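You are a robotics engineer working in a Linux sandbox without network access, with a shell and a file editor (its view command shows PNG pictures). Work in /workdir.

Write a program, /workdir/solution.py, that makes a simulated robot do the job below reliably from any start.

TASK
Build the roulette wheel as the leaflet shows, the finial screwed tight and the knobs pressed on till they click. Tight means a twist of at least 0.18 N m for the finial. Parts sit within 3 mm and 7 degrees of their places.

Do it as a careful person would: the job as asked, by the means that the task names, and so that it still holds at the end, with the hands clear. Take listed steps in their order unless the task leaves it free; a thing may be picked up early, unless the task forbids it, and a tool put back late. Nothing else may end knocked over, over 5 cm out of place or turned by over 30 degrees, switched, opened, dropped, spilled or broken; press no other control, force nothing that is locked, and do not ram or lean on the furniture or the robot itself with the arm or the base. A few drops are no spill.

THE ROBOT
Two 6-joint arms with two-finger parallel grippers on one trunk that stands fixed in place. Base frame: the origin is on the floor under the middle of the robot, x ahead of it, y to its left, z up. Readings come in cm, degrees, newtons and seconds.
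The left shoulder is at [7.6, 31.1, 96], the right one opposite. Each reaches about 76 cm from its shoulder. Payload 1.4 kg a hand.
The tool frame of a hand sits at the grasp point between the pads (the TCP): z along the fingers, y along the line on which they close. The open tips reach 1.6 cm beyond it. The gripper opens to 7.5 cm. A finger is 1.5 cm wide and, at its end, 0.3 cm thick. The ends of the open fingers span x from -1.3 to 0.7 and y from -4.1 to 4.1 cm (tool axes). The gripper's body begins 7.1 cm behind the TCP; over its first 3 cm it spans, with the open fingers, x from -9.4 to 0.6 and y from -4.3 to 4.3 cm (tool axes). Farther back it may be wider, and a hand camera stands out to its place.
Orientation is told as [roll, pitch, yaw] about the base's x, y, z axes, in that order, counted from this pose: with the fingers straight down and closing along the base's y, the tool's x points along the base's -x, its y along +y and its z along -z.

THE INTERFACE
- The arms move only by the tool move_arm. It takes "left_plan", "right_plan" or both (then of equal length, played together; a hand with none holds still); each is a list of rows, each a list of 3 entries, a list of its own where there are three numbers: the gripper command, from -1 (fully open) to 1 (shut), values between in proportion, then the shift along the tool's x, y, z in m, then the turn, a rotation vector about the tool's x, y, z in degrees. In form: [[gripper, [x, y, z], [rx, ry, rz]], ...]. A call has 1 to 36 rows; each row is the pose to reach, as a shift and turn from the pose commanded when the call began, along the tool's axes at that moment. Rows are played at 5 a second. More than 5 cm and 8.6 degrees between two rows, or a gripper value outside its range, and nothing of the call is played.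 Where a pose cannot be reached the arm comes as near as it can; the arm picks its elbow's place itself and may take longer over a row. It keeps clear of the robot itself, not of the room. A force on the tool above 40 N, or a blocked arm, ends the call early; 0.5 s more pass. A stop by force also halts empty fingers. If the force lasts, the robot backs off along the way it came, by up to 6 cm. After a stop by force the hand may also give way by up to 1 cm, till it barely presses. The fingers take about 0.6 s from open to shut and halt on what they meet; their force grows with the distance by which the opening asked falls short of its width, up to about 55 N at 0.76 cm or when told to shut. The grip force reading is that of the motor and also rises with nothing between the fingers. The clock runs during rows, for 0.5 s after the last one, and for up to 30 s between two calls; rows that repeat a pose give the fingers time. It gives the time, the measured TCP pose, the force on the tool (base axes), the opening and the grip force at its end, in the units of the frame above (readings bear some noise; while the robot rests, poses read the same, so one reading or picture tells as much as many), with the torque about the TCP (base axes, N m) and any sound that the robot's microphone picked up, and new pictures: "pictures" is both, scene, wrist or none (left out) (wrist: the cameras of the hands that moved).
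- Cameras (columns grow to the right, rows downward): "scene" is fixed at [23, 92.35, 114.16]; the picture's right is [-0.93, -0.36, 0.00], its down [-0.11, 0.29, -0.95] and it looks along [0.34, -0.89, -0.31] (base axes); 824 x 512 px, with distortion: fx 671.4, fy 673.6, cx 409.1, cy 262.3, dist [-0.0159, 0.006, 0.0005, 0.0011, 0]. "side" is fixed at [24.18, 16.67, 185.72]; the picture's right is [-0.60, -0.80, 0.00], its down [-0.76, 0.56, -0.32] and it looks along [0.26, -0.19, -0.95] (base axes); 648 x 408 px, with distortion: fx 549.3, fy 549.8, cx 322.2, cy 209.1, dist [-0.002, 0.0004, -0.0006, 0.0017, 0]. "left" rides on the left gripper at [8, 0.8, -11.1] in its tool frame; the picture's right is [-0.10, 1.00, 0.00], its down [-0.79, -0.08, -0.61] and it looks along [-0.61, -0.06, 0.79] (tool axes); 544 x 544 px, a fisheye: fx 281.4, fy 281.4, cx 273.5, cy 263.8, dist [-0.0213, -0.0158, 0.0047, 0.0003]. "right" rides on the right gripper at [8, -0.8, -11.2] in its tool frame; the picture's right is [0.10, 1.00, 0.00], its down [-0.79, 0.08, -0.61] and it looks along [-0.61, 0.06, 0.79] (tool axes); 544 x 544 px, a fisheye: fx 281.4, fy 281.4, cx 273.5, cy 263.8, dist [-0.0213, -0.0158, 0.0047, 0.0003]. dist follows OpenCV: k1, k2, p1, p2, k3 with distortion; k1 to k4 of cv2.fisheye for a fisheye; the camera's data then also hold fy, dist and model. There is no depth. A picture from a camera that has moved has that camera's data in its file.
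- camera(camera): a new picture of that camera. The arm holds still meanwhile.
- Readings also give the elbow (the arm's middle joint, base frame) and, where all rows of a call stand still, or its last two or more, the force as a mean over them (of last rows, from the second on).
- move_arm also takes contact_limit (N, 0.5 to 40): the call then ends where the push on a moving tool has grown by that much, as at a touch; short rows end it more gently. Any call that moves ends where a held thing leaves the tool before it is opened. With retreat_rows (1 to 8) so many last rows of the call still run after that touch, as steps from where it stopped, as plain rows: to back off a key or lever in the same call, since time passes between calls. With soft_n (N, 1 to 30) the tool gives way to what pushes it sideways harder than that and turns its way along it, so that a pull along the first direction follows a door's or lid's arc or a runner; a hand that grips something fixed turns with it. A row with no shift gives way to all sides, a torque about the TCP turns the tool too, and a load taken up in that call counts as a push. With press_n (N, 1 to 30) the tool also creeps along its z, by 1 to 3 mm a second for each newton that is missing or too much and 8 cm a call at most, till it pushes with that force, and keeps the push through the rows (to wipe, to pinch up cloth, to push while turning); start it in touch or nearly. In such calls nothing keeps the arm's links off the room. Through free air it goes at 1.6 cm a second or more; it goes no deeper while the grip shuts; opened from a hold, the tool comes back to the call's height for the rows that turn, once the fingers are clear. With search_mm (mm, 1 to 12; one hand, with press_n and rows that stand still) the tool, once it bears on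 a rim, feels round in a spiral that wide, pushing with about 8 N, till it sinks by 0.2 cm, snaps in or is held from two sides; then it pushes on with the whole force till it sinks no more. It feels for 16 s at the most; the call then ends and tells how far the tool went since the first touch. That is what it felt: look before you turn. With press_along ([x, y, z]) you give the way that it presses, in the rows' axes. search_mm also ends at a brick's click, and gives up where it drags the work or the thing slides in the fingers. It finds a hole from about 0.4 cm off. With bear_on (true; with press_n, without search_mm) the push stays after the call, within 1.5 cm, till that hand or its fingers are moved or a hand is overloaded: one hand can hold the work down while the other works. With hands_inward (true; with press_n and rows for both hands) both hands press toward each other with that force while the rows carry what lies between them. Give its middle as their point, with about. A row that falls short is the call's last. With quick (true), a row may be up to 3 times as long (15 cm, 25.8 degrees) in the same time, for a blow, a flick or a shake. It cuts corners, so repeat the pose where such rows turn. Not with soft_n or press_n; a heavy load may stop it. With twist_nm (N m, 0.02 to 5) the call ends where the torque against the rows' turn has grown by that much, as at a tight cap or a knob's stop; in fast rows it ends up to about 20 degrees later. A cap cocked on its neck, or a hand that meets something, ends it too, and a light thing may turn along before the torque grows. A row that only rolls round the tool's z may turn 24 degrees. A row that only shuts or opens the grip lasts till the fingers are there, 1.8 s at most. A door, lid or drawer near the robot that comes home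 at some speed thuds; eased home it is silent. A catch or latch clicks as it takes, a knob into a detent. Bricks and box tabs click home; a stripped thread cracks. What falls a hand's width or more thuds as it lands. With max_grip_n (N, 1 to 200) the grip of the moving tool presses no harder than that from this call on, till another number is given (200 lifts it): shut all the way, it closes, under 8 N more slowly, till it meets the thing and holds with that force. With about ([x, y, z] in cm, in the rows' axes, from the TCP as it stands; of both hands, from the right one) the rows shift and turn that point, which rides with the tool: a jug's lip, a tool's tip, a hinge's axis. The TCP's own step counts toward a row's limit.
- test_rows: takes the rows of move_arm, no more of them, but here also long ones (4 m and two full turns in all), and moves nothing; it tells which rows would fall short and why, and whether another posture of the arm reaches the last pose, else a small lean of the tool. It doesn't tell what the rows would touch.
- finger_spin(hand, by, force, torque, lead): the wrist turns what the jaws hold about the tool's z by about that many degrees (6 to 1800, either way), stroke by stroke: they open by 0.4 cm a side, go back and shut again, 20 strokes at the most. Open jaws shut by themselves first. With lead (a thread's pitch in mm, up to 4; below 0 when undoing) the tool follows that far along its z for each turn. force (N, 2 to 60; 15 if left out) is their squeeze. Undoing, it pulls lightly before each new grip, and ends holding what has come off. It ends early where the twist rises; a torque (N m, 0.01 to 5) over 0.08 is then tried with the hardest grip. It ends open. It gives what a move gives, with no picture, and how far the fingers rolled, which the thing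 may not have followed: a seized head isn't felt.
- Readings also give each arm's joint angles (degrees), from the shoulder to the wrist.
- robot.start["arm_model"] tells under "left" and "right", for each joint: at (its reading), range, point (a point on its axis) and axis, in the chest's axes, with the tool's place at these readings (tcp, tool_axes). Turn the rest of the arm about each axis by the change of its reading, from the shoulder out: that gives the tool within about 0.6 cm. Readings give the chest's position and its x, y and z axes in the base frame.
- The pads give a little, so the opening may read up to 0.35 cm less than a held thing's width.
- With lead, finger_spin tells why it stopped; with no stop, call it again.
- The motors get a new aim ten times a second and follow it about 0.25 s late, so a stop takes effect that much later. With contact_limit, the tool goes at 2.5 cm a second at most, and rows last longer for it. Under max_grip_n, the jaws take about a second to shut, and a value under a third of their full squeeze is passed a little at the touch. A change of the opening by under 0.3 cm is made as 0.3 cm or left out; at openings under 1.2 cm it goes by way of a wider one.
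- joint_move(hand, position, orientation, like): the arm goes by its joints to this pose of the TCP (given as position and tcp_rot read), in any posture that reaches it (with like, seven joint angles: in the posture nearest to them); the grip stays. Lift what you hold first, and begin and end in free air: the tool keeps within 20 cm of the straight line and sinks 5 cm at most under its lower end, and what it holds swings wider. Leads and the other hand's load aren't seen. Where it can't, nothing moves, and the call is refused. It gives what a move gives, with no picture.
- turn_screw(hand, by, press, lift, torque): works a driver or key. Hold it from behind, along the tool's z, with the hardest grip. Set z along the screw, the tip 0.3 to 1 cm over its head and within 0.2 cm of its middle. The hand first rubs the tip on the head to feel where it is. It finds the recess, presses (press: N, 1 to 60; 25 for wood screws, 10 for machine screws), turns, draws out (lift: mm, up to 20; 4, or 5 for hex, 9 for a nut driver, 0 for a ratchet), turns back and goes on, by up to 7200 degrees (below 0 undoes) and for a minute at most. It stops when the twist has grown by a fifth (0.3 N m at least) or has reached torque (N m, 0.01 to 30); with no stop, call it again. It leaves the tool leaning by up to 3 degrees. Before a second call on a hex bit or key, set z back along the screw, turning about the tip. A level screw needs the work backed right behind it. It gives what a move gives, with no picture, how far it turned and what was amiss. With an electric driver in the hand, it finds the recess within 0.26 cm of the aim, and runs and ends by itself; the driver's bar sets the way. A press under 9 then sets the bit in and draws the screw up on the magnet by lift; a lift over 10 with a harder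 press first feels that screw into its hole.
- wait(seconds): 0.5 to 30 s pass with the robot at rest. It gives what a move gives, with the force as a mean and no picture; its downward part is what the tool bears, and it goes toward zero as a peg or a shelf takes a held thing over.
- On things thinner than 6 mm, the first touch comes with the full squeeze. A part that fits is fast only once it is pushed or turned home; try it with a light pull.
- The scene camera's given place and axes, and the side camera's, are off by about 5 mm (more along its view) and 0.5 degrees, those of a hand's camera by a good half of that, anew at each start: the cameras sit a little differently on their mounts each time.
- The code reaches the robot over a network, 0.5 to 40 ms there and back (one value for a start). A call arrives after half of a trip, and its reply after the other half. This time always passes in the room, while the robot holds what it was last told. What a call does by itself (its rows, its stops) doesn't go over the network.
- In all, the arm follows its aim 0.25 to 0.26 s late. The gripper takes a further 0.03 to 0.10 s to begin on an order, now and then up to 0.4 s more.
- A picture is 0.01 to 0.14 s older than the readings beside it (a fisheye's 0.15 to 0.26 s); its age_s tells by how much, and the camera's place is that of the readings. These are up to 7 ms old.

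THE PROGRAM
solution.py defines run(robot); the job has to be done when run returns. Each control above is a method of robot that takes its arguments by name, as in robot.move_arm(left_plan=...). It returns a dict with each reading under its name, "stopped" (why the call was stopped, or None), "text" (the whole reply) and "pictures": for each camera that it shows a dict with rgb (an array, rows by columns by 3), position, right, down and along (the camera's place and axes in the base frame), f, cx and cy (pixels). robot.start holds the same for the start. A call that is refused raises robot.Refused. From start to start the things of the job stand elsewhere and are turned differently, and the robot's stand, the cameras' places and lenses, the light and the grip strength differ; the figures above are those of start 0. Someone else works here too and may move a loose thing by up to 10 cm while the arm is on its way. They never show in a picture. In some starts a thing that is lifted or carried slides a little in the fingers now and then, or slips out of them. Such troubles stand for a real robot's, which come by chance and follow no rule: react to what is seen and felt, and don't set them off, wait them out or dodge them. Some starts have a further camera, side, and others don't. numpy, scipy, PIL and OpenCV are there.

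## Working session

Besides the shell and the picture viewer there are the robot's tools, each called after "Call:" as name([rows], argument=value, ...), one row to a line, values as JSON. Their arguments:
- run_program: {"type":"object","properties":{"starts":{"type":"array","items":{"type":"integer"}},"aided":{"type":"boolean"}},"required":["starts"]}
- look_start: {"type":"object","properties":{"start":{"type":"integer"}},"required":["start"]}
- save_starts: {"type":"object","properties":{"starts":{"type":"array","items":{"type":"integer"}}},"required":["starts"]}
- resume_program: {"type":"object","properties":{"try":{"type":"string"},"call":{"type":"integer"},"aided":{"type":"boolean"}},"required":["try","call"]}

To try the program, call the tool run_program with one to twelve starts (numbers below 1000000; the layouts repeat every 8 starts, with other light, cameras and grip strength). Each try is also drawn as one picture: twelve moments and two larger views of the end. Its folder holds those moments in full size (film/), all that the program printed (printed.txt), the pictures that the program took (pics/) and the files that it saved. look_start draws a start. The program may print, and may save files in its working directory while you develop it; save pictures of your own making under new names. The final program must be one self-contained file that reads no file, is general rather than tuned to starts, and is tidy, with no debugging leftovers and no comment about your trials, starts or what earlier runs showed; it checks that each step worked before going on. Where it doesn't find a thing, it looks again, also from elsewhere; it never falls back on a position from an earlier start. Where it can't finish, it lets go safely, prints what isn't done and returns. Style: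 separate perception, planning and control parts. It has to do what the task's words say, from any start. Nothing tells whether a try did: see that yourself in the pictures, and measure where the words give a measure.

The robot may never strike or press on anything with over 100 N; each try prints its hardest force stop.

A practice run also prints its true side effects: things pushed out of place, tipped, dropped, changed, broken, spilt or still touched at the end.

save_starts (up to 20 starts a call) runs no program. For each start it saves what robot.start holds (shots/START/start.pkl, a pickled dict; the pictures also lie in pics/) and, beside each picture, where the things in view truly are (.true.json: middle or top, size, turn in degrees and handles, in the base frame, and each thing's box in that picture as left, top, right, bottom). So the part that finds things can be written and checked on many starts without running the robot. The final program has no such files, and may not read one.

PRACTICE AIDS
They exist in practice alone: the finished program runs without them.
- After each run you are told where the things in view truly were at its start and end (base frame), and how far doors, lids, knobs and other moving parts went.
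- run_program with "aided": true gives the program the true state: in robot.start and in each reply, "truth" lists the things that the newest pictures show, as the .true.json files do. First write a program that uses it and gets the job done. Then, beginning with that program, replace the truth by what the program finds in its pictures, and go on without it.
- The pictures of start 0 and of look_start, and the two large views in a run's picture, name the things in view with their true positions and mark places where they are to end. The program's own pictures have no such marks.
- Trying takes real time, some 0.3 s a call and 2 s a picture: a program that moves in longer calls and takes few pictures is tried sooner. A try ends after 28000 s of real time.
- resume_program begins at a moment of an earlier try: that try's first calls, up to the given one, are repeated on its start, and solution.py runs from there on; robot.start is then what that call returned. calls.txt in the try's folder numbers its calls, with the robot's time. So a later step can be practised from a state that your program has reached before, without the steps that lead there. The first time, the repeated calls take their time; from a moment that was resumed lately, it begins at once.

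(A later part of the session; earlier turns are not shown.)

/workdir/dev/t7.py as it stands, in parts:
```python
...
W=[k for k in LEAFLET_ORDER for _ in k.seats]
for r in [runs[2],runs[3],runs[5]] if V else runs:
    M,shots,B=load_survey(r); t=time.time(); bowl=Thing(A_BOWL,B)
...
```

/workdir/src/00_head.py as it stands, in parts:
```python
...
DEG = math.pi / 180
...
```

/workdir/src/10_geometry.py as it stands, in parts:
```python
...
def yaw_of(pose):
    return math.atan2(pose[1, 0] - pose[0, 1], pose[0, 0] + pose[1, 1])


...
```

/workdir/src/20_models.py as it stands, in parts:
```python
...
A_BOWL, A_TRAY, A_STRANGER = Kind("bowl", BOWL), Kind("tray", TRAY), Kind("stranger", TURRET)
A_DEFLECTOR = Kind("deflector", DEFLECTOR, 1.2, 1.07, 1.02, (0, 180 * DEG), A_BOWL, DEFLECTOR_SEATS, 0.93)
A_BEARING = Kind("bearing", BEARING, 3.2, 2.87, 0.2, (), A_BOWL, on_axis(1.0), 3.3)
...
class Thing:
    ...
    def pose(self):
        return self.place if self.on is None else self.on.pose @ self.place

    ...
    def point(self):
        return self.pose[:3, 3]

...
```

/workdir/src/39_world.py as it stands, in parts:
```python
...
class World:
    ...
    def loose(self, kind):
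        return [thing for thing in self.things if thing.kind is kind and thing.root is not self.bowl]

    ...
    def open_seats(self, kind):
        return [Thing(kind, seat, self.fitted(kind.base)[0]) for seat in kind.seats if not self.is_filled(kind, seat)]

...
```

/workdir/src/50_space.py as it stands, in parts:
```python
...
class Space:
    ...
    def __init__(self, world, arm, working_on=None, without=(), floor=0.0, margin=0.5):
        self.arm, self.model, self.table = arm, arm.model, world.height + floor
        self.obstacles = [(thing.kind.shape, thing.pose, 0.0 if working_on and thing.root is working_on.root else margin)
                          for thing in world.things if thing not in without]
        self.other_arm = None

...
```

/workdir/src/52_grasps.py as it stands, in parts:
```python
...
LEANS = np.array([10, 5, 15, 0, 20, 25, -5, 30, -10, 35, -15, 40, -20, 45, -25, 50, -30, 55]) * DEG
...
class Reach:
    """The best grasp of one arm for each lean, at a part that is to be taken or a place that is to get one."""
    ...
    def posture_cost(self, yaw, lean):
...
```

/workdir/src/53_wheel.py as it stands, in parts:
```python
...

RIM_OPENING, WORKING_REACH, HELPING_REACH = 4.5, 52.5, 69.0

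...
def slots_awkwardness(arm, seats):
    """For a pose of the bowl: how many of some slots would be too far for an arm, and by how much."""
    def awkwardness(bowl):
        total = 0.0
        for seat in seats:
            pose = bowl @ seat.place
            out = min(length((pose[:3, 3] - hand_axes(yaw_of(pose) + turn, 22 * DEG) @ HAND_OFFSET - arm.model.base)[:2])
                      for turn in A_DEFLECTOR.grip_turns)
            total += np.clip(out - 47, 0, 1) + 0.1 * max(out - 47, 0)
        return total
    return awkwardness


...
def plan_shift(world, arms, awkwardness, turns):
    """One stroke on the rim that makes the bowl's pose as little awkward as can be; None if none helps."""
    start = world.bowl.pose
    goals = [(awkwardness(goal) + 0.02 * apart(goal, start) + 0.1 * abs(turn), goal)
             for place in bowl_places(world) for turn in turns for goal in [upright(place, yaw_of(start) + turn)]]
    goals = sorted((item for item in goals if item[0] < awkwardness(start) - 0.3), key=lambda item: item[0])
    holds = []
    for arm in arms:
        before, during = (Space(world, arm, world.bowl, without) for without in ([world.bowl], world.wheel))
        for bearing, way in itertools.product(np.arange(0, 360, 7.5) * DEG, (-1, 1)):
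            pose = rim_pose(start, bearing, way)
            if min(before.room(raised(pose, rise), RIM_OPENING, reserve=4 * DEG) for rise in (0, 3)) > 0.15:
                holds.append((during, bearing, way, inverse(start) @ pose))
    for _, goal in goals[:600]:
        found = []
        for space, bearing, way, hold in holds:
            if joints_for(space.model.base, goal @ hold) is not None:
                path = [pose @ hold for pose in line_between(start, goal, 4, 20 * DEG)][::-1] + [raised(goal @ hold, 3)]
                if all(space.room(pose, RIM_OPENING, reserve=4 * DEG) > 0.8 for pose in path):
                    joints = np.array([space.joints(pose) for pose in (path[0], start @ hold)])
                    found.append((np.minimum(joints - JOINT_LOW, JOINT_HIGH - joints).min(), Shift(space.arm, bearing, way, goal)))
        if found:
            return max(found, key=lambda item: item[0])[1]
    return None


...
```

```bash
            self.cell.find_bowl(shots)
            self.world.take_stock(shots)

    def stand_down(self):
        """Puts down what is held and takes the hands clear."""
        for arm in self.arms:
            for _ in range(2):
                try:
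                    if arm.grip:
                        arm.grip.setbacks = 2
                        self.finish_carry(arm)
                    self.cell.park(arm)
                except Trouble:
                    with suppress(Trouble):
                        self.back_off()

    def left_undone(self):
        undone = [kind.name for kind in self.world.still_to_fit()]
        return undone + ["tightening the finial"] * (not self.world.finial_tight)


def run(robot):
    job = Job(robot)
    try:
        job.build()
    except Trouble as trouble:
        print(f"Stopped, as {trouble}. Not done: {', '.join(job.left_undone())}.")
    else:
        print("The wheel is built.")
    job.stand_down()
E
python - <<'E'
p='/workdir/src/39_world.py'; s=open(p).read()
s=s.replace('''    def __init__(self, thing):
        super().__init__(f"the {thing.kind.name} is not where it was")
        self.thing = thing
''','''    def __init__(self, thing, *shots):
        super().__init__(f"the {thing.kind.name} is not to be found")
        self.thing, self.shots = thing, list(shots)
''')
s=s.replace('''    pose: np.ndarray

    def update''','''    pose: np.ndarray
    home: Thing
    setbacks: int = 0

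    def update''')
s=s.replace('''taken is where in the hand it was gripped, pose where it was last seen."""''','''taken is where in the hand it was gripped, pose where it was last seen there."""''')
open(p,'w').write(s)
p='/workdir/src/00_head.py'; s=open(p).read()
s=s.replace("import math\n","import math\nfrom contextlib import suppress\n")
open(p,'w').write(s)
p='/workdir/dev/lib.py'; s=open(p).read()
s=s.replace("M.append(ArmModel(b,m))","M.append(ArmModel(b,m,d['shots'][0][1]))").replace("frame((8,.8 if side=='left' else -.8,-11.1)))","frame((8,.8 if side=='left' else -.8,-11.1)),None)")
open(p,'w').write(s)
E
cat > dev/tail.py <<'E'

# ---------------- dev harness ----------------
import pickle, os, time, traceback, copy, sys, glob
np.set_printoptions(precision=2,suppress=True,linewidth=200)
LOG=[]; T0=time.time(); BASE=[0]; SHOTLOG=[]
def note(*a):
    s=' '.join(('%.2f'%x if isinstance(x,float) else str(x)) for x in a)
    with open('notes.txt','a') as f: f.write('[%d %.0fs] '%(BASE[0]+len(LOG),time.time()-T0)+s+'\n')
def where(): return ' <'.join('%s:%d'%(f.name,f.lineno) for f in traceback.extract_tb(sys.exc_info()[2])[::-1][:5])
class Recorder:
    def __init__(s,robot): s._r=robot; s.start=robot.start; s.Refused=robot.Refused
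    def __getattr__(s,name):
        if name.startswith('_'): raise AttributeError(name)
        f=getattr(s._r,name)
        def call(**kw):
            try: rep=f(**kw)
            except s.Refused as e: note('REFUSED',e); raise
            keep={k:v for k,v in rep.items() if k not in('scene','side','left','right')}
            LOG.append(name)
            with open('log.pkl','ab') as g: pickle.dump((name,kw,keep),g)
            if rep.get('stopped'): note('STOPPED',name,rep['stopped'])
            if rep.get('heard'): note('HEARD',rep['heard'])
            for l in rep['text'].split('\n'):
                if 'out of reach' in l: note('SHORT',l[:200])
            return rep
        return call
def named():
    N={id(v):k for k,v in globals().items() if isinstance(v,(Shape,Lathe,Convex,Kind)) or (isinstance(v,type) and v.__module__==__name__)}
    return N
def mark(job):
    N=named()
    class Pick(pickle.Pickler):
        def persistent_id(s,o): return 'robot' if isinstance(o,Recorder) else N.get(id(o))
    n=BASE[0]+len(LOG); T=job.world.table; keep=T.views,T.points; T.views=T.points=None
    with open('ck_%d.pkl'%n,'wb') as f: Pick(f).dump(job)
    T.views,T.points=keep
def restore(path,robot):
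    class U(pickle.Unpickler):
        def persistent_load(s,k): return robot if k=='robot' else globals()[k]
    job=U(open(path,'rb')).load(); T=job.world.table; T.points=T.place(np.dstack(np.meshgrid(*map(np.arange,T.SIZE)))); return job
real_run=run
def run(robot):
    r=Recorder(robot); pickle.dump(robot.start,open('log.pkl','wb'))
    try:
        if robot.start.get('time',0)>0.5 and RESUME:
            t=robot.start['time']; path=[p for p in RESUME if abs(restore('../'+p,r).cell.link.reply['time']-t)<1.5 or len(RESUME)==1][0]
            job=restore('../'+path,r); BASE[0]=int(path.split('_')[-1][:-4]); keep=Job
            globals()['Job']=lambda robot:job; job.MOST_SETBACKS=job.setbacks+MORE
            if 'main' in globals(): return main(job)
        else: Job.MOST_SETBACKS=MORE
        real_run(r); note('END')
    except Exception: note(traceback.format_exc()); print(traceback.format_exc()[-600:])
RESUME=[]; MORE=6
E
cat > dev/build.sh <<'E'
#!/bin/bash
# usage: build.sh [extra code]   (dev build)
cd /workdir; (for f in src/*.py; do cat $f; echo; echo; done; cat dev/tail.py; echo "$1") > solution.py; python -m py_compile solution.py
E
dev/build.sh; cd dev; cat > t10.py <<'E'
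exec(open('lib.py').read())
class FA: pass
for r in ['038_start104','038_start105','038_start106','038_start109','038_start110','038_start111']:
    M,shots,B=load_survey(r); W=World(); W.bowl=Thing(A_BOWL,B); W.height=B[2,3]; W.things=[W.bowl]; n=note; note=lambda *a:0; W.take_stock(shots)
    A=[FA(),FA()]
    for a,m,o,s in zip(A,M,A[::-1],SIDES): a.model=m; a.other=o; a.side=s; a.grip=None
    print('==',r,B[:2,3],len(W.things)); shifts=0
    def shift(awk,turns):
        t=time.time(); s=plan_shift(W,A,awk,turns)
        print('  shift',s and (s.arm.side,s.goal[:2,3],round((yaw_of(s.goal)-yaw_of(W.bowl.pose))/DEG)),'%.1fs'%(time.time()-t))
        if s: W.bowl.place=s.goal
        return s
    out=[]
    while W.still_to_fit():
        k=W.still_to_fit()[0]; t=time.time()
        if k is not A_DEFLECTOR and not middle_is_handy(W,A) and shift(middle_awkwardness(A[0]),np.array([0,-15,15])*DEG): continue
        if k is A_KNOB:
            f=W.fitted(A_FINIAL)[0]
            if not W.finial_tight:
                s=plan_stroke(W,A,f,130*DEG); f.place=upright(9*UP); s2=plan_stroke(W,A,f,100*DEG); b=plan_brakes(W,s2,f); W.finial_tight=True
                out.append('[stroke %s l%.0f %.0f brakes %d %.1fN %.1fs]'%(s.arm.side[0],s.lean/DEG,s.span/DEG,len(b),b[0].strength if b else 0,time.time()-t)); t=time.time()
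            a=plan_spin(W,A)
            if a: c=W.fitted(A_CROSS)[0]; c.place=swung(c.place,c.place[:3,3],-a); out.append('spin%.0f'%(a/DEG)); continue
        p=plan_carry(W,A,k,.5)
        if k is A_DEFLECTOR and p.cost>FAIR_COST and shift(slots_awkwardness(A[1],W.open_seats(k)),np.arange(-60,61,15)*DEG): continue
        if p.cost==np.inf: out.append('tight'); p=plan_carry(W,A,k,0)
        if p.cost==np.inf: out.append('NO '+k.name); break
        out.append('%s%s %s l%.0f c%.1f %.0fs;'%(k.name[:3],'' if p.put.thing.on else '*',p.take.arm.side[0],p.take.lean/DEG,p.cost,time.time()-t))
        W.things.remove(p.take.thing); W.things.append(Thing(k,p.put.thing.place,p.put.thing.on))
        if len(out)>40: break
    print(' '.join(out)); note=n
E
python t10.py
```

```text
== 038_start104 [59.73  3.06] 20
  shift ('right', array([50.73, -0.94]), 60) 0.2s
  shift ('right', array([50.73, -0.94]), 60) 0.2s
  shift ('right', array([50.73,  7.06]), 0) 0.2s
def r l25 c2.4 0s; def r l20 c1.8 0s; def r l15 c0.9 0s; def r l40 c5.4 0s; def r l40 c4.8 0s; def r l10 c0.7 0s; def r l10 c0.7 0s; def r l20 c1.7 0s; bea l l10 c0.0 0s; rot r l35 c2.8 0s; tur l l15 c0.3 0s; cro l l30 c2.0 0s; fin l l15 c0.3 0s; [stroke l l20 130 brakes 30 11.0N 1.6s] kno l l5 c1.3 1s; kno l l10 c1.5 1s; spin145 kno l l15 c2.1 1s; spin90 kno* l l40 c6.4 1s; kno l l5 c1.0 0s;
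== 038_start105 [46.65  4.4 ] 22
  shift ('left', array([40.65, -2.6 ]), 0) 0.2s
  shift None 0.1s
def r l40 c4.3 0s; def r l40 c4.2 0s; def r l10 c1.0 0s; def r l10 c0.6 0s; def r l15 c0.9 0s; tight NO deflector
== 038_start106 [ 34.12 -31.46] 21
  shift None 0.2s
def r l10 c1.1 0s; def r l10 c0.8 0s; def r l10 c0.6 0s; def r l10 c0.5 0s; def r l10 c0.2 0s; def r l10 c0.2 0s; def r l10 c0.2 0s; tight NO deflector
== 038_start109 [ 32.66 -30.06] 22
  shift None 0.2s
def r l10 c0.8 0s; def r l10 c0.7 0s; def r l10 c0.7 0s; def r l10 c0.3 0s; def r l10 c0.3 0s; def r l10 c0.3 0s; def r l10 c0.3 0s; tight NO deflector
== 038_start110 [46.75  4.91] 20
  shift ('right', array([39.75, -2.09]), 0) 0.4s
  shift None 0.4s
  shift None 0.4s
def r l40 c4.6 0s; def r l40 c4.4 0s; def r l10 c0.6 0s; def r l10 c0.4 0s; tight def r l55 c8.5 1s; tight NO deflector
== 038_start111 [ 33.12 -31.05] 20
  shift None 0.2s
def r l10 c0.7 0s; def r l10 c0.5 0s; def r l10 c0.5 0s; def r l10 c0.1 0s; def r l10 c0.1 0s; def r l10 c0.1 0s; def r l10 c0.1 0s; tight NO deflector
```

```bash
cd /workdir/dev; python - <<'E'
s=open('t10.py').read()
s=s.replace("        if p.cost==np.inf: out.append('NO '+k.name); break","""        if p.cost==np.inf:
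            out.append('NO '+k.name)
            for th in W.loose(k)+W.open_seats(k): R=Reach(W,A[1],th,0); print('   ',th.point[:2],round(yaw_of(th.pose)/DEG),[round(l/DEG) for l in sorted(LEANS) if R[l].cost<9e9],'posture',[round(l/DEG) for l in sorted(LEANS) if min(R.posture_cost(y,l) for y in R.yaws)<9e9])
            break""")
open('t10.py','w').write(s)
E
python t10.py | grep -v "^def" | sed -n 5,30p | cut -c1-220
```

```text
== 038_start105 [46.65  4.4 ] 22
  shift ('left', array([40.65, -2.6 ]), 0) 0.5s
  shift None 0.3s
    [ 66.21 -29.1 ] 133 [40, 45, 50] posture [40, 45, 50, 55]
    [ 63.09 -25.72] 133 [30, 35, 40, 45, 50, 55] posture [30, 35, 40, 45, 50, 55]
    [ 59.96 -22.35] 133 [-25, 20, 25, 30, 35] posture [-30, -25, 20, 25, 30, 35, 40, 45, 50, 55]
    [ 48.5  -10.31] 46 [0] posture [0, 5, 10, 15, 20, 25, 30, 35, 40, 45, 50, 55]
    [48.35  5.25] 136 [] posture []
    [32.8  5.1] -134 [] posture [-5, 0, 5, 10, 15, 20, 25, 30, 35, 40, 45, 50, 55]
== 038_start106 [ 34.12 -31.46] 21
  shift None 0.1s
    [ 27.16 -52.76] 78 [-30, -25, -20, -15, -10, -5, 0, 5, 10, 15, 20, 25, 30, 35, 40, 45] posture [-30, -25, -20, -15, -10, -5, 0, 5, 10, 15, 20, 25, 30, 35, 40, 45, 50, 55]
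    [ 33.58 -42.44] -3 [] posture [-30, -25, -20, -15, -10, -5, 0, 5, 10, 15, 20, 25, 30, 35, 40, 45, 50, 55]
== 038_start109 [ 32.66 -30.06] 22
  shift None 0.1s
    [ 29.41 -51.26] 76 [-30, -25, -20, -15, -10, -5, 0, 5, 10, 15, 20, 25, 30, 35, 40, 45, 50, 55] posture [-30, -25, -20, -15, -10, -5, 0, 5, 10, 15, 20, 25, 30, 35, 40, 45, 50, 55]
    [ 21.66 -30.05] -90 [] posture [-30, -25, -20, -15, -10, -5, 0, 5, 10, 15, 20, 25, 30]
== 038_start110 [46.75  4.91] 20
  shift ('right', array([39.75, -2.09]), 0) 0.4s
  shift None 0.3s
  shift None 0.2s
    [ 57.51 -22.93] 127 [-25, -20, -15, 10, 15, 20, 25, 30, 35] posture [-30, -25, -20, -15, 10, 15, 20, 25, 30, 35, 40, 45, 50, 55]
    [ 54.74 -19.26] 127 [-20, -15, -10, -5, 0, 5, 10, 15, 20, 25, 30, 35, 40, 45] posture [-30, -25, -20, -15, -10, -5, 0, 5, 10, 15, 20, 25, 30, 35, 40, 45, 50, 55]
    [ 50.75 -22.26] 127 [-15, -10, -5, 0, 5, 10, 15, 20, 25, 30, 35, 40] posture [-30, -25, -20, -15, -10, -5, 0, 5, 10, 15, 20, 25, 30, 35, 40, 45, 50, 55]
    [47.81 -9.58] 47 [] posture [0, 5, 10, 15, 20, 25, 30, 35, 40, 45, 50, 55]
    [47.24  5.96] 137 [] posture []
```

```bash
cd /workdir; sed -i 's/DEFLECTOR, 1.2, 1.07, 1.02,/DEFLECTOR, 1.2, 1.07, 1.07,/' src/20_models.py; sed -i 's/thing.pose, 0.0 if working_on and/thing.pose, -0.08 if working_on and/' src/50_space.py; sed -i 's/awkwardness(goal) + 0.02 \* apart(goal, start)/awkwardness(goal) + 0.08 * apart(goal, start)/' src/53_wheel.py; cd dev; python t10.py | cut -c1-620
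```

```text
== 038_start104 [59.73  3.06] 20
  shift ('right', array([50.73, -0.94]), 60) 0.4s
  shift ('right', array([50.73, -0.94]), 60) 0.3s
  shift ('right', array([50.73,  7.06]), 0) 0.3s
def r l25 c2.4 0s; def r l20 c1.8 0s; def r l15 c0.9 0s; def r l40 c5.4 0s; def r l40 c4.8 0s; def r l10 c0.7 0s; def r l10 c0.7 0s; def r l20 c1.7 0s; bea l l10 c0.0 0s; rot r l35 c2.8 0s; tur l l15 c0.3 0s; cro l l30 c2.0 0s; fin l l15 c0.3 0s; [stroke l l20 130 brakes 31 11.0N 2.7s] kno l l5 c1.3 2s; kno l l10 c1.5 2s; spin145 kno l l15 c2.1 1s; spin90 kno* l l40 c6.4 1s; kno l l5 c1.0 1s;
== 038_start105 [46.65  4.4 ] 22
  shift ('right', array([42.65, -4.6 ]), 60) 0.2s
def r l40 c4.3 0s; def r l40 c4.2 0s; def r l10 c1.0 0s; def r l20 c1.3 0s; def r l15 c1.0 0s; def r l20 c1.8 0s; def r l30 c2.7 0s; def r l40 c4.3 0s; bea r l-5 c4.8 1s; rot r l50 c5.8 0s; tur r l10 c0.0 0s; cro l l15 c0.4 0s; fin r l10 c0.0 0s; [stroke r l10 130 brakes 37 14.3N 2.5s] kno l l5 c1.2 3s; kno l l10 c2.2 2s; kno r l-5 c5.7 2s; kno* l l-20 c9.8 1s; kno r l10 c1.8 1s;
== 038_start106 [ 34.12 -31.46] 21
    [ 14. -21.] 0 [] posture [-30, -25, -20, -15, -10, -5, 0, 5, 10, 15, 20, 25, 30, 35, 40]
    [ 34.12 -31.46] -3 [-25, -20, -15, -10, -5, 0, 5, 10, 15, 20, 25, 30] posture [-30, -25, -20, -15, -10, -5, 0, 5, 10, 15, 20, 25, 30, 35, 40, 45, 50, 55]
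def r l10 c1.1 0s; def r l10 c0.8 0s; def r l10 c0.6 0s; def r l10 c0.5 0s; def r l10 c0.2 0s; def r l10 c0.2 0s; def r l10 c0.2 0s; def r l10 c0.3 0s; tight NO bearing
== 038_start109 [ 32.66 -30.06] 22
  shift None 0.2s
    [ 29.41 -51.26] 76 [-30, -25, -20, -15, -10, -5, 0, 5, 10, 15, 20, 25, 30, 35, 40, 45, 50, 55] posture [-30, -25, -20, -15, -10, -5, 0, 5, 10, 15, 20, 25, 30, 35, 40, 45, 50, 55]
    [ 21.66 -30.05] -90 [] posture [-30, -25, -20, -15, -10, -5, 0, 5, 10, 15, 20, 25, 30]
def r l10 c0.8 0s; def r l10 c0.7 0s; def r l10 c0.7 0s; def r l10 c0.3 0s; def r l10 c0.3 0s; def r l10 c0.3 0s; def r l10 c0.3 0s; tight NO deflector
== 038_start110 [46.75  4.91] 20
  shift ('right', array([41.75, -4.09]), 60) 0.2s
def r l40 c4.6 0s; def r l40 c4.4 0s; def r l25 c1.6 0s; def r l10 c0.8 0s; def r l15 c1.0 0s; def r l10 c0.7 0s; def r l15 c0.9 0s; def r l20 c1.6 0s; bea r l-5 c1.4 0s; rot r l45 c5.1 0s; tur r l10 c0.0 0s; cro l l10 c0.3 0s; fin r l-5 c4.9 1s; [stroke r l10 130 brakes 36 14.5N 2.7s] kno r l10 c0.3 3s; kno l l-5 c3.0 3s; kno r l-5 c5.3 2s; kno* l l-10 c8.7 2s; kno r l10 c1.7 1s;
== 038_start111 [ 33.12 -31.05] 20
  shift None 0.2s
    [ 24.03 -51.79] 100 [-30, -25, -20, -15, -10, -5, 0, 5, 10, 15, 20, 25, 30, 35] posture [-30, -25, -20, -15, -10, -5, 0, 5, 10, 15, 20, 25, 30, 35, 40, 45, 50, 55]
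    [ 22.13 -30.63] -92 [] posture [-30, -25, -20, -15, -10, -5, 0, 5, 10, 15, 20, 25, 30]
def r l10 c0.7 0s; def r l10 c0.5 0s; def r l10 c0.5 0s; def r l10 c0.1 0s; def r l10 c0.1 0s; def r l10 c0.1 0s; def r l10 c0.1 0s; tight NO deflector
```

```bash
cd /workdir; python - <<'E'
p='src/53_wheel.py'; s=open(p).read()
s=s.replace('''            total += np.clip(out - 47, 0, 1) + 0.1 * max(out - 47, 0)
''','''            excess = max(0, out - 47, CLEAR_OF_PLATE - pose[0, 3])
            total += min(excess, 1) + 0.1 * excess
''').replace('how many of some slots would be too far for an arm, and by how much','how many of some slots would be too far or too near for an arm, and by how much')
s=s.replace("RIM_OPENING, WORKING_REACH, HELPING_REACH = 4.5, 52.5, 69.0","RIM_OPENING, WORKING_REACH, HELPING_REACH, CLEAR_OF_PLATE = 4.5, 52.5, 69.0, 25.5")
open(p,'w').write(s)
E
cd dev; sed -i 's/\[runs\[2\],runs\[3\],runs\[5\]\] if V/[runs[2],runs[3]] if V/' t7.py; python t7.py -v | grep -v large | cut -c1-200
```

```text
spot [28.75 -8.5 ] 4 [ 7.87 11.14  7.    2.67  0.27] [0.93 0.97 0.98 0.99 0.01]
spot [19.   0.5] 3 [ 5.92  5.92  6.7   2.49 -1.76] [ 0.72  0.59  0.98  1.   -0.06]
spot [18.75 -7.75] 4 [ 5.46  5.14  4.95  1.9  -0.8 ] [ 0.67  0.53  0.75  0.79 -0.03]
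spot [42.25  7.5 ] 4 [ -1.56  -3.03  -0.7    2.06 -15.67] [-0.18 -0.28 -0.1   0.75 -0.52]
spot [81.25 -5.  ] 4 [ 4.13  7.53  5.24  2.45 16.34] [0.61 0.68 0.71 0.78 0.62]
spot [ 27.25 -13.  ] 4 [ -2.64  -4.66  -1.02   2.21 -19.09] [-0.31 -0.41 -0.15  0.83 -0.62]
spot [23.25 -1.75] 4 [ -4.31  -5.22  -1.81   1.69 -20.74] [-0.52 -0.52 -0.27  0.71 -0.71]
spot [25.    8.75] 4 [ -3.74  -5.38  -1.39   1.91 -24.32] [-0.44 -0.49 -0.2   0.74 -0.81]
spot [ 14. -21.] 1 [5.93 5.02 4.82 2.89 4.55] [0.74 0.43 0.65 0.98 0.15]
spot [82.5   4.25] 4 [ 6.23  9.59  6.48  2.76 21.22] [0.87 0.86 0.87 0.88 0.78]
038_start106 1.4 3.3 ['rot 1.3', 'tra ', 'cro 1.4', 'scr ', 'tur 1.1', 'fin 1.0', 'str 1.2!ball bearing', 'kno 1.6', 'kno 1.1', 'kno 5.9!finial', 'kno 10.2!finial', 'bea 14.0']
spot [ 28.75 -11.75] 4 [ 8.11 11.65  7.16  2.75 -1.18] [ 0.95  0.99  1.    1.   -0.04]
spot [ 19.5  -11.75] 4 [  5.74   4.47   6.94   2.69 -11.41] [ 0.68  0.39  0.98  1.   -0.37]
spot [80.75 -7.25] 4 [ 5.92  9.73  6.63  2.86 22.01] [0.86 0.88 0.89 0.91 0.83]
spot [81. 22.] 4 [ 6.72 10.45  7.02  2.97 23.7 ] [0.91 0.92 0.93 0.93 0.86]
spot [23.75 -4.75] 4 [  5.47   3.18   4.24   1.76 -14.94] [ 0.66  0.33  0.62  0.69 -0.49]
spot [16.25 -5.25] 3 [-0.47  1.11  0.36  2.42 -1.46] [-0.06  0.09  0.05  0.89 -0.05]
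spot [30.5  -2.75] 4 [ -3.96  -5.57  -1.87   1.88 -24.63] [-0.48 -0.53 -0.28  0.76 -0.83]
spot [24.5  1.5] 4 [ -4.18  -4.84  -1.63   1.88 -23.78] [-0.52 -0.5  -0.25  0.82 -0.83]
spot [44.25  7.25] 4 [ -2.8   -5.05  -1.64   2.01 -20.77] [-0.33 -0.45 -0.23  0.73 -0.69]
spot [ 14.  -51.5] 3 [2.02 4.23 2.5  1.17 9.5 ] [0.28 0.38 0.35 0.41 0.34]
spot [77.25 -1.25] 4 [-0.11  3.99  2.21  0.74 10.35] [-0.01  0.37  0.3   0.23  0.4 ]
spot [ 42.  -68.5] 1 [6.   3.37 4.51 2.79 1.95] [0.72 0.29 0.62 0.98 0.07]
038_start109 1.3 3.3 ['rot 0.6', 'tra ', 'cro 0.7', 'scr ', 'tur 0.3', 'fin 0.5', 'str 1.1!ball bearing', 'kno 0.5', 'kno 0.5', 'kno 6.8!ball bearing', 'kno 14.0!handle cross', 'str 32.0!handle cross'
```

```bash
cd /workdir; ls; wc -l src/*; cat dev/build.sh; cat dev/tail.py
```

```text
__pycache__
dev
m1.png
m2.png
old
pics
runs
shots
solution.py
src
start0
    24 src/00_head.py
   280 src/10_geometry.py
   257 src/20_models.py
   216 src/30_vision.py
   201 src/35_calibration.py
   182 src/37_table.py
   116 src/39_world.py
   130 src/50_space.py
   143 src/52_grasps.py
   179 src/53_wheel.py
    58 src/55_views.py
   144 src/60_arm.py
    96 src/70_cell.py
   172 src/80_fitter.py
   169 src/85_turner.py
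   153 src/90_job.py
  2520 total
#!/bin/bash
# usage: build.sh [extra code]   (dev build)
cd /workdir; (for f in src/*.py; do cat $f; echo; echo; done; cat dev/tail.py; echo "$1") > solution.py; python -m py_compile solution.py

# ---------------- dev harness ----------------
import pickle, os, time, traceback, copy, sys, glob
np.set_printoptions(precision=2,suppress=True,linewidth=200)
LOG=[]; T0=time.time(); BASE=[0]; SHOTLOG=[]
def note(*a):
    s=' '.join(('%.2f'%x if isinstance(x,float) else str(x)) for x in a)
    with open('notes.txt','a') as f: f.write('[%d %.0fs] '%(BASE[0]+len(LOG),time.time()-T0)+s+'\n')
def where(): return ' <'.join('%s:%d'%(f.name,f.lineno) for f in traceback.extract_tb(sys.exc_info()[2])[::-1][:5])
class Recorder:
    def __init__(s,robot): s._r=robot; s.start=robot.start; s.Refused=robot.Refused
    def __getattr__(s,name):
        if name.startswith('_'): raise AttributeError(name)
        f=getattr(s._r,name)
        def call(**kw):
            try: rep=f(**kw)
            except s.Refused as e: note('REFUSED',e); raise
            keep={k:v for k,v in rep.items() if k not in('scene','side','left','right')}
            LOG.append(name)
            with open('log.pkl','ab') as g: pickle.dump((name,kw,keep),g)
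            if rep.get('stopped'): note('STOPPED',name,rep['stopped'])
            if rep.get('heard'): note('HEARD',rep['heard'])
            for l in rep['text'].split('\n'):
                if 'out of reach' in l: note('SHORT',l[:200])
            return rep
        return call
def named():
    N={id(v):k for k,v in globals().items() if isinstance(v,(Shape,Lathe,Convex,Kind)) or (isinstance(v,type) and v.__module__==__name__)}
    return N
def mark(job):
    N=named()
    class Pick(pickle.Pickler):
        def persistent_id(s,o): return 'robot' if isinstance(o,Recorder) else N.get(id(o))
    n=BASE[0]+len(LOG); T=job.world.table; keep=T.views,T.points; T.views=T.points=None
    with open('ck_%d.pkl'%n,'wb') as f: Pick(f).dump(job)
    T.views,T.points=keep
def restore(path,robot):
    class U(pickle.Unpickler):
        def persistent_load(s,k): return robot if k=='robot' else globals()[k]
    job=U(open(path,'rb')).load(); T=job.world.table; T.points=T.place(np.dstack(np.meshgrid(*map(np.arange,T.SIZE)))); return job
real_run=run
def run(robot):
    r=Recorder(robot); pickle.dump(robot.start,open('log.pkl','wb'))
    try:
        if robot.start.get('time',0)>0.5 and RESUME:
            t=robot.start['time']; path=[p for p in RESUME if abs(restore('../'+p,r).cell.link.reply['time']-t)<1.5 or len(RESUME)==1][0]
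            job=restore('../'+path,r); BASE[0]=int(path.split('_')[-1][:-4]); keep=Job
            globals()['Job']=lambda robot:job; job.MOST_SETBACKS=job.setbacks+MORE
            if 'main' in globals(): return main(job)
        else: Job.MOST_SETBACKS=MORE
        real_run(r); note('END')
    except Exception: note(traceback.format_exc()); print(traceback.format_exc()[-600:])
RESUME=[]; MORE=6
```

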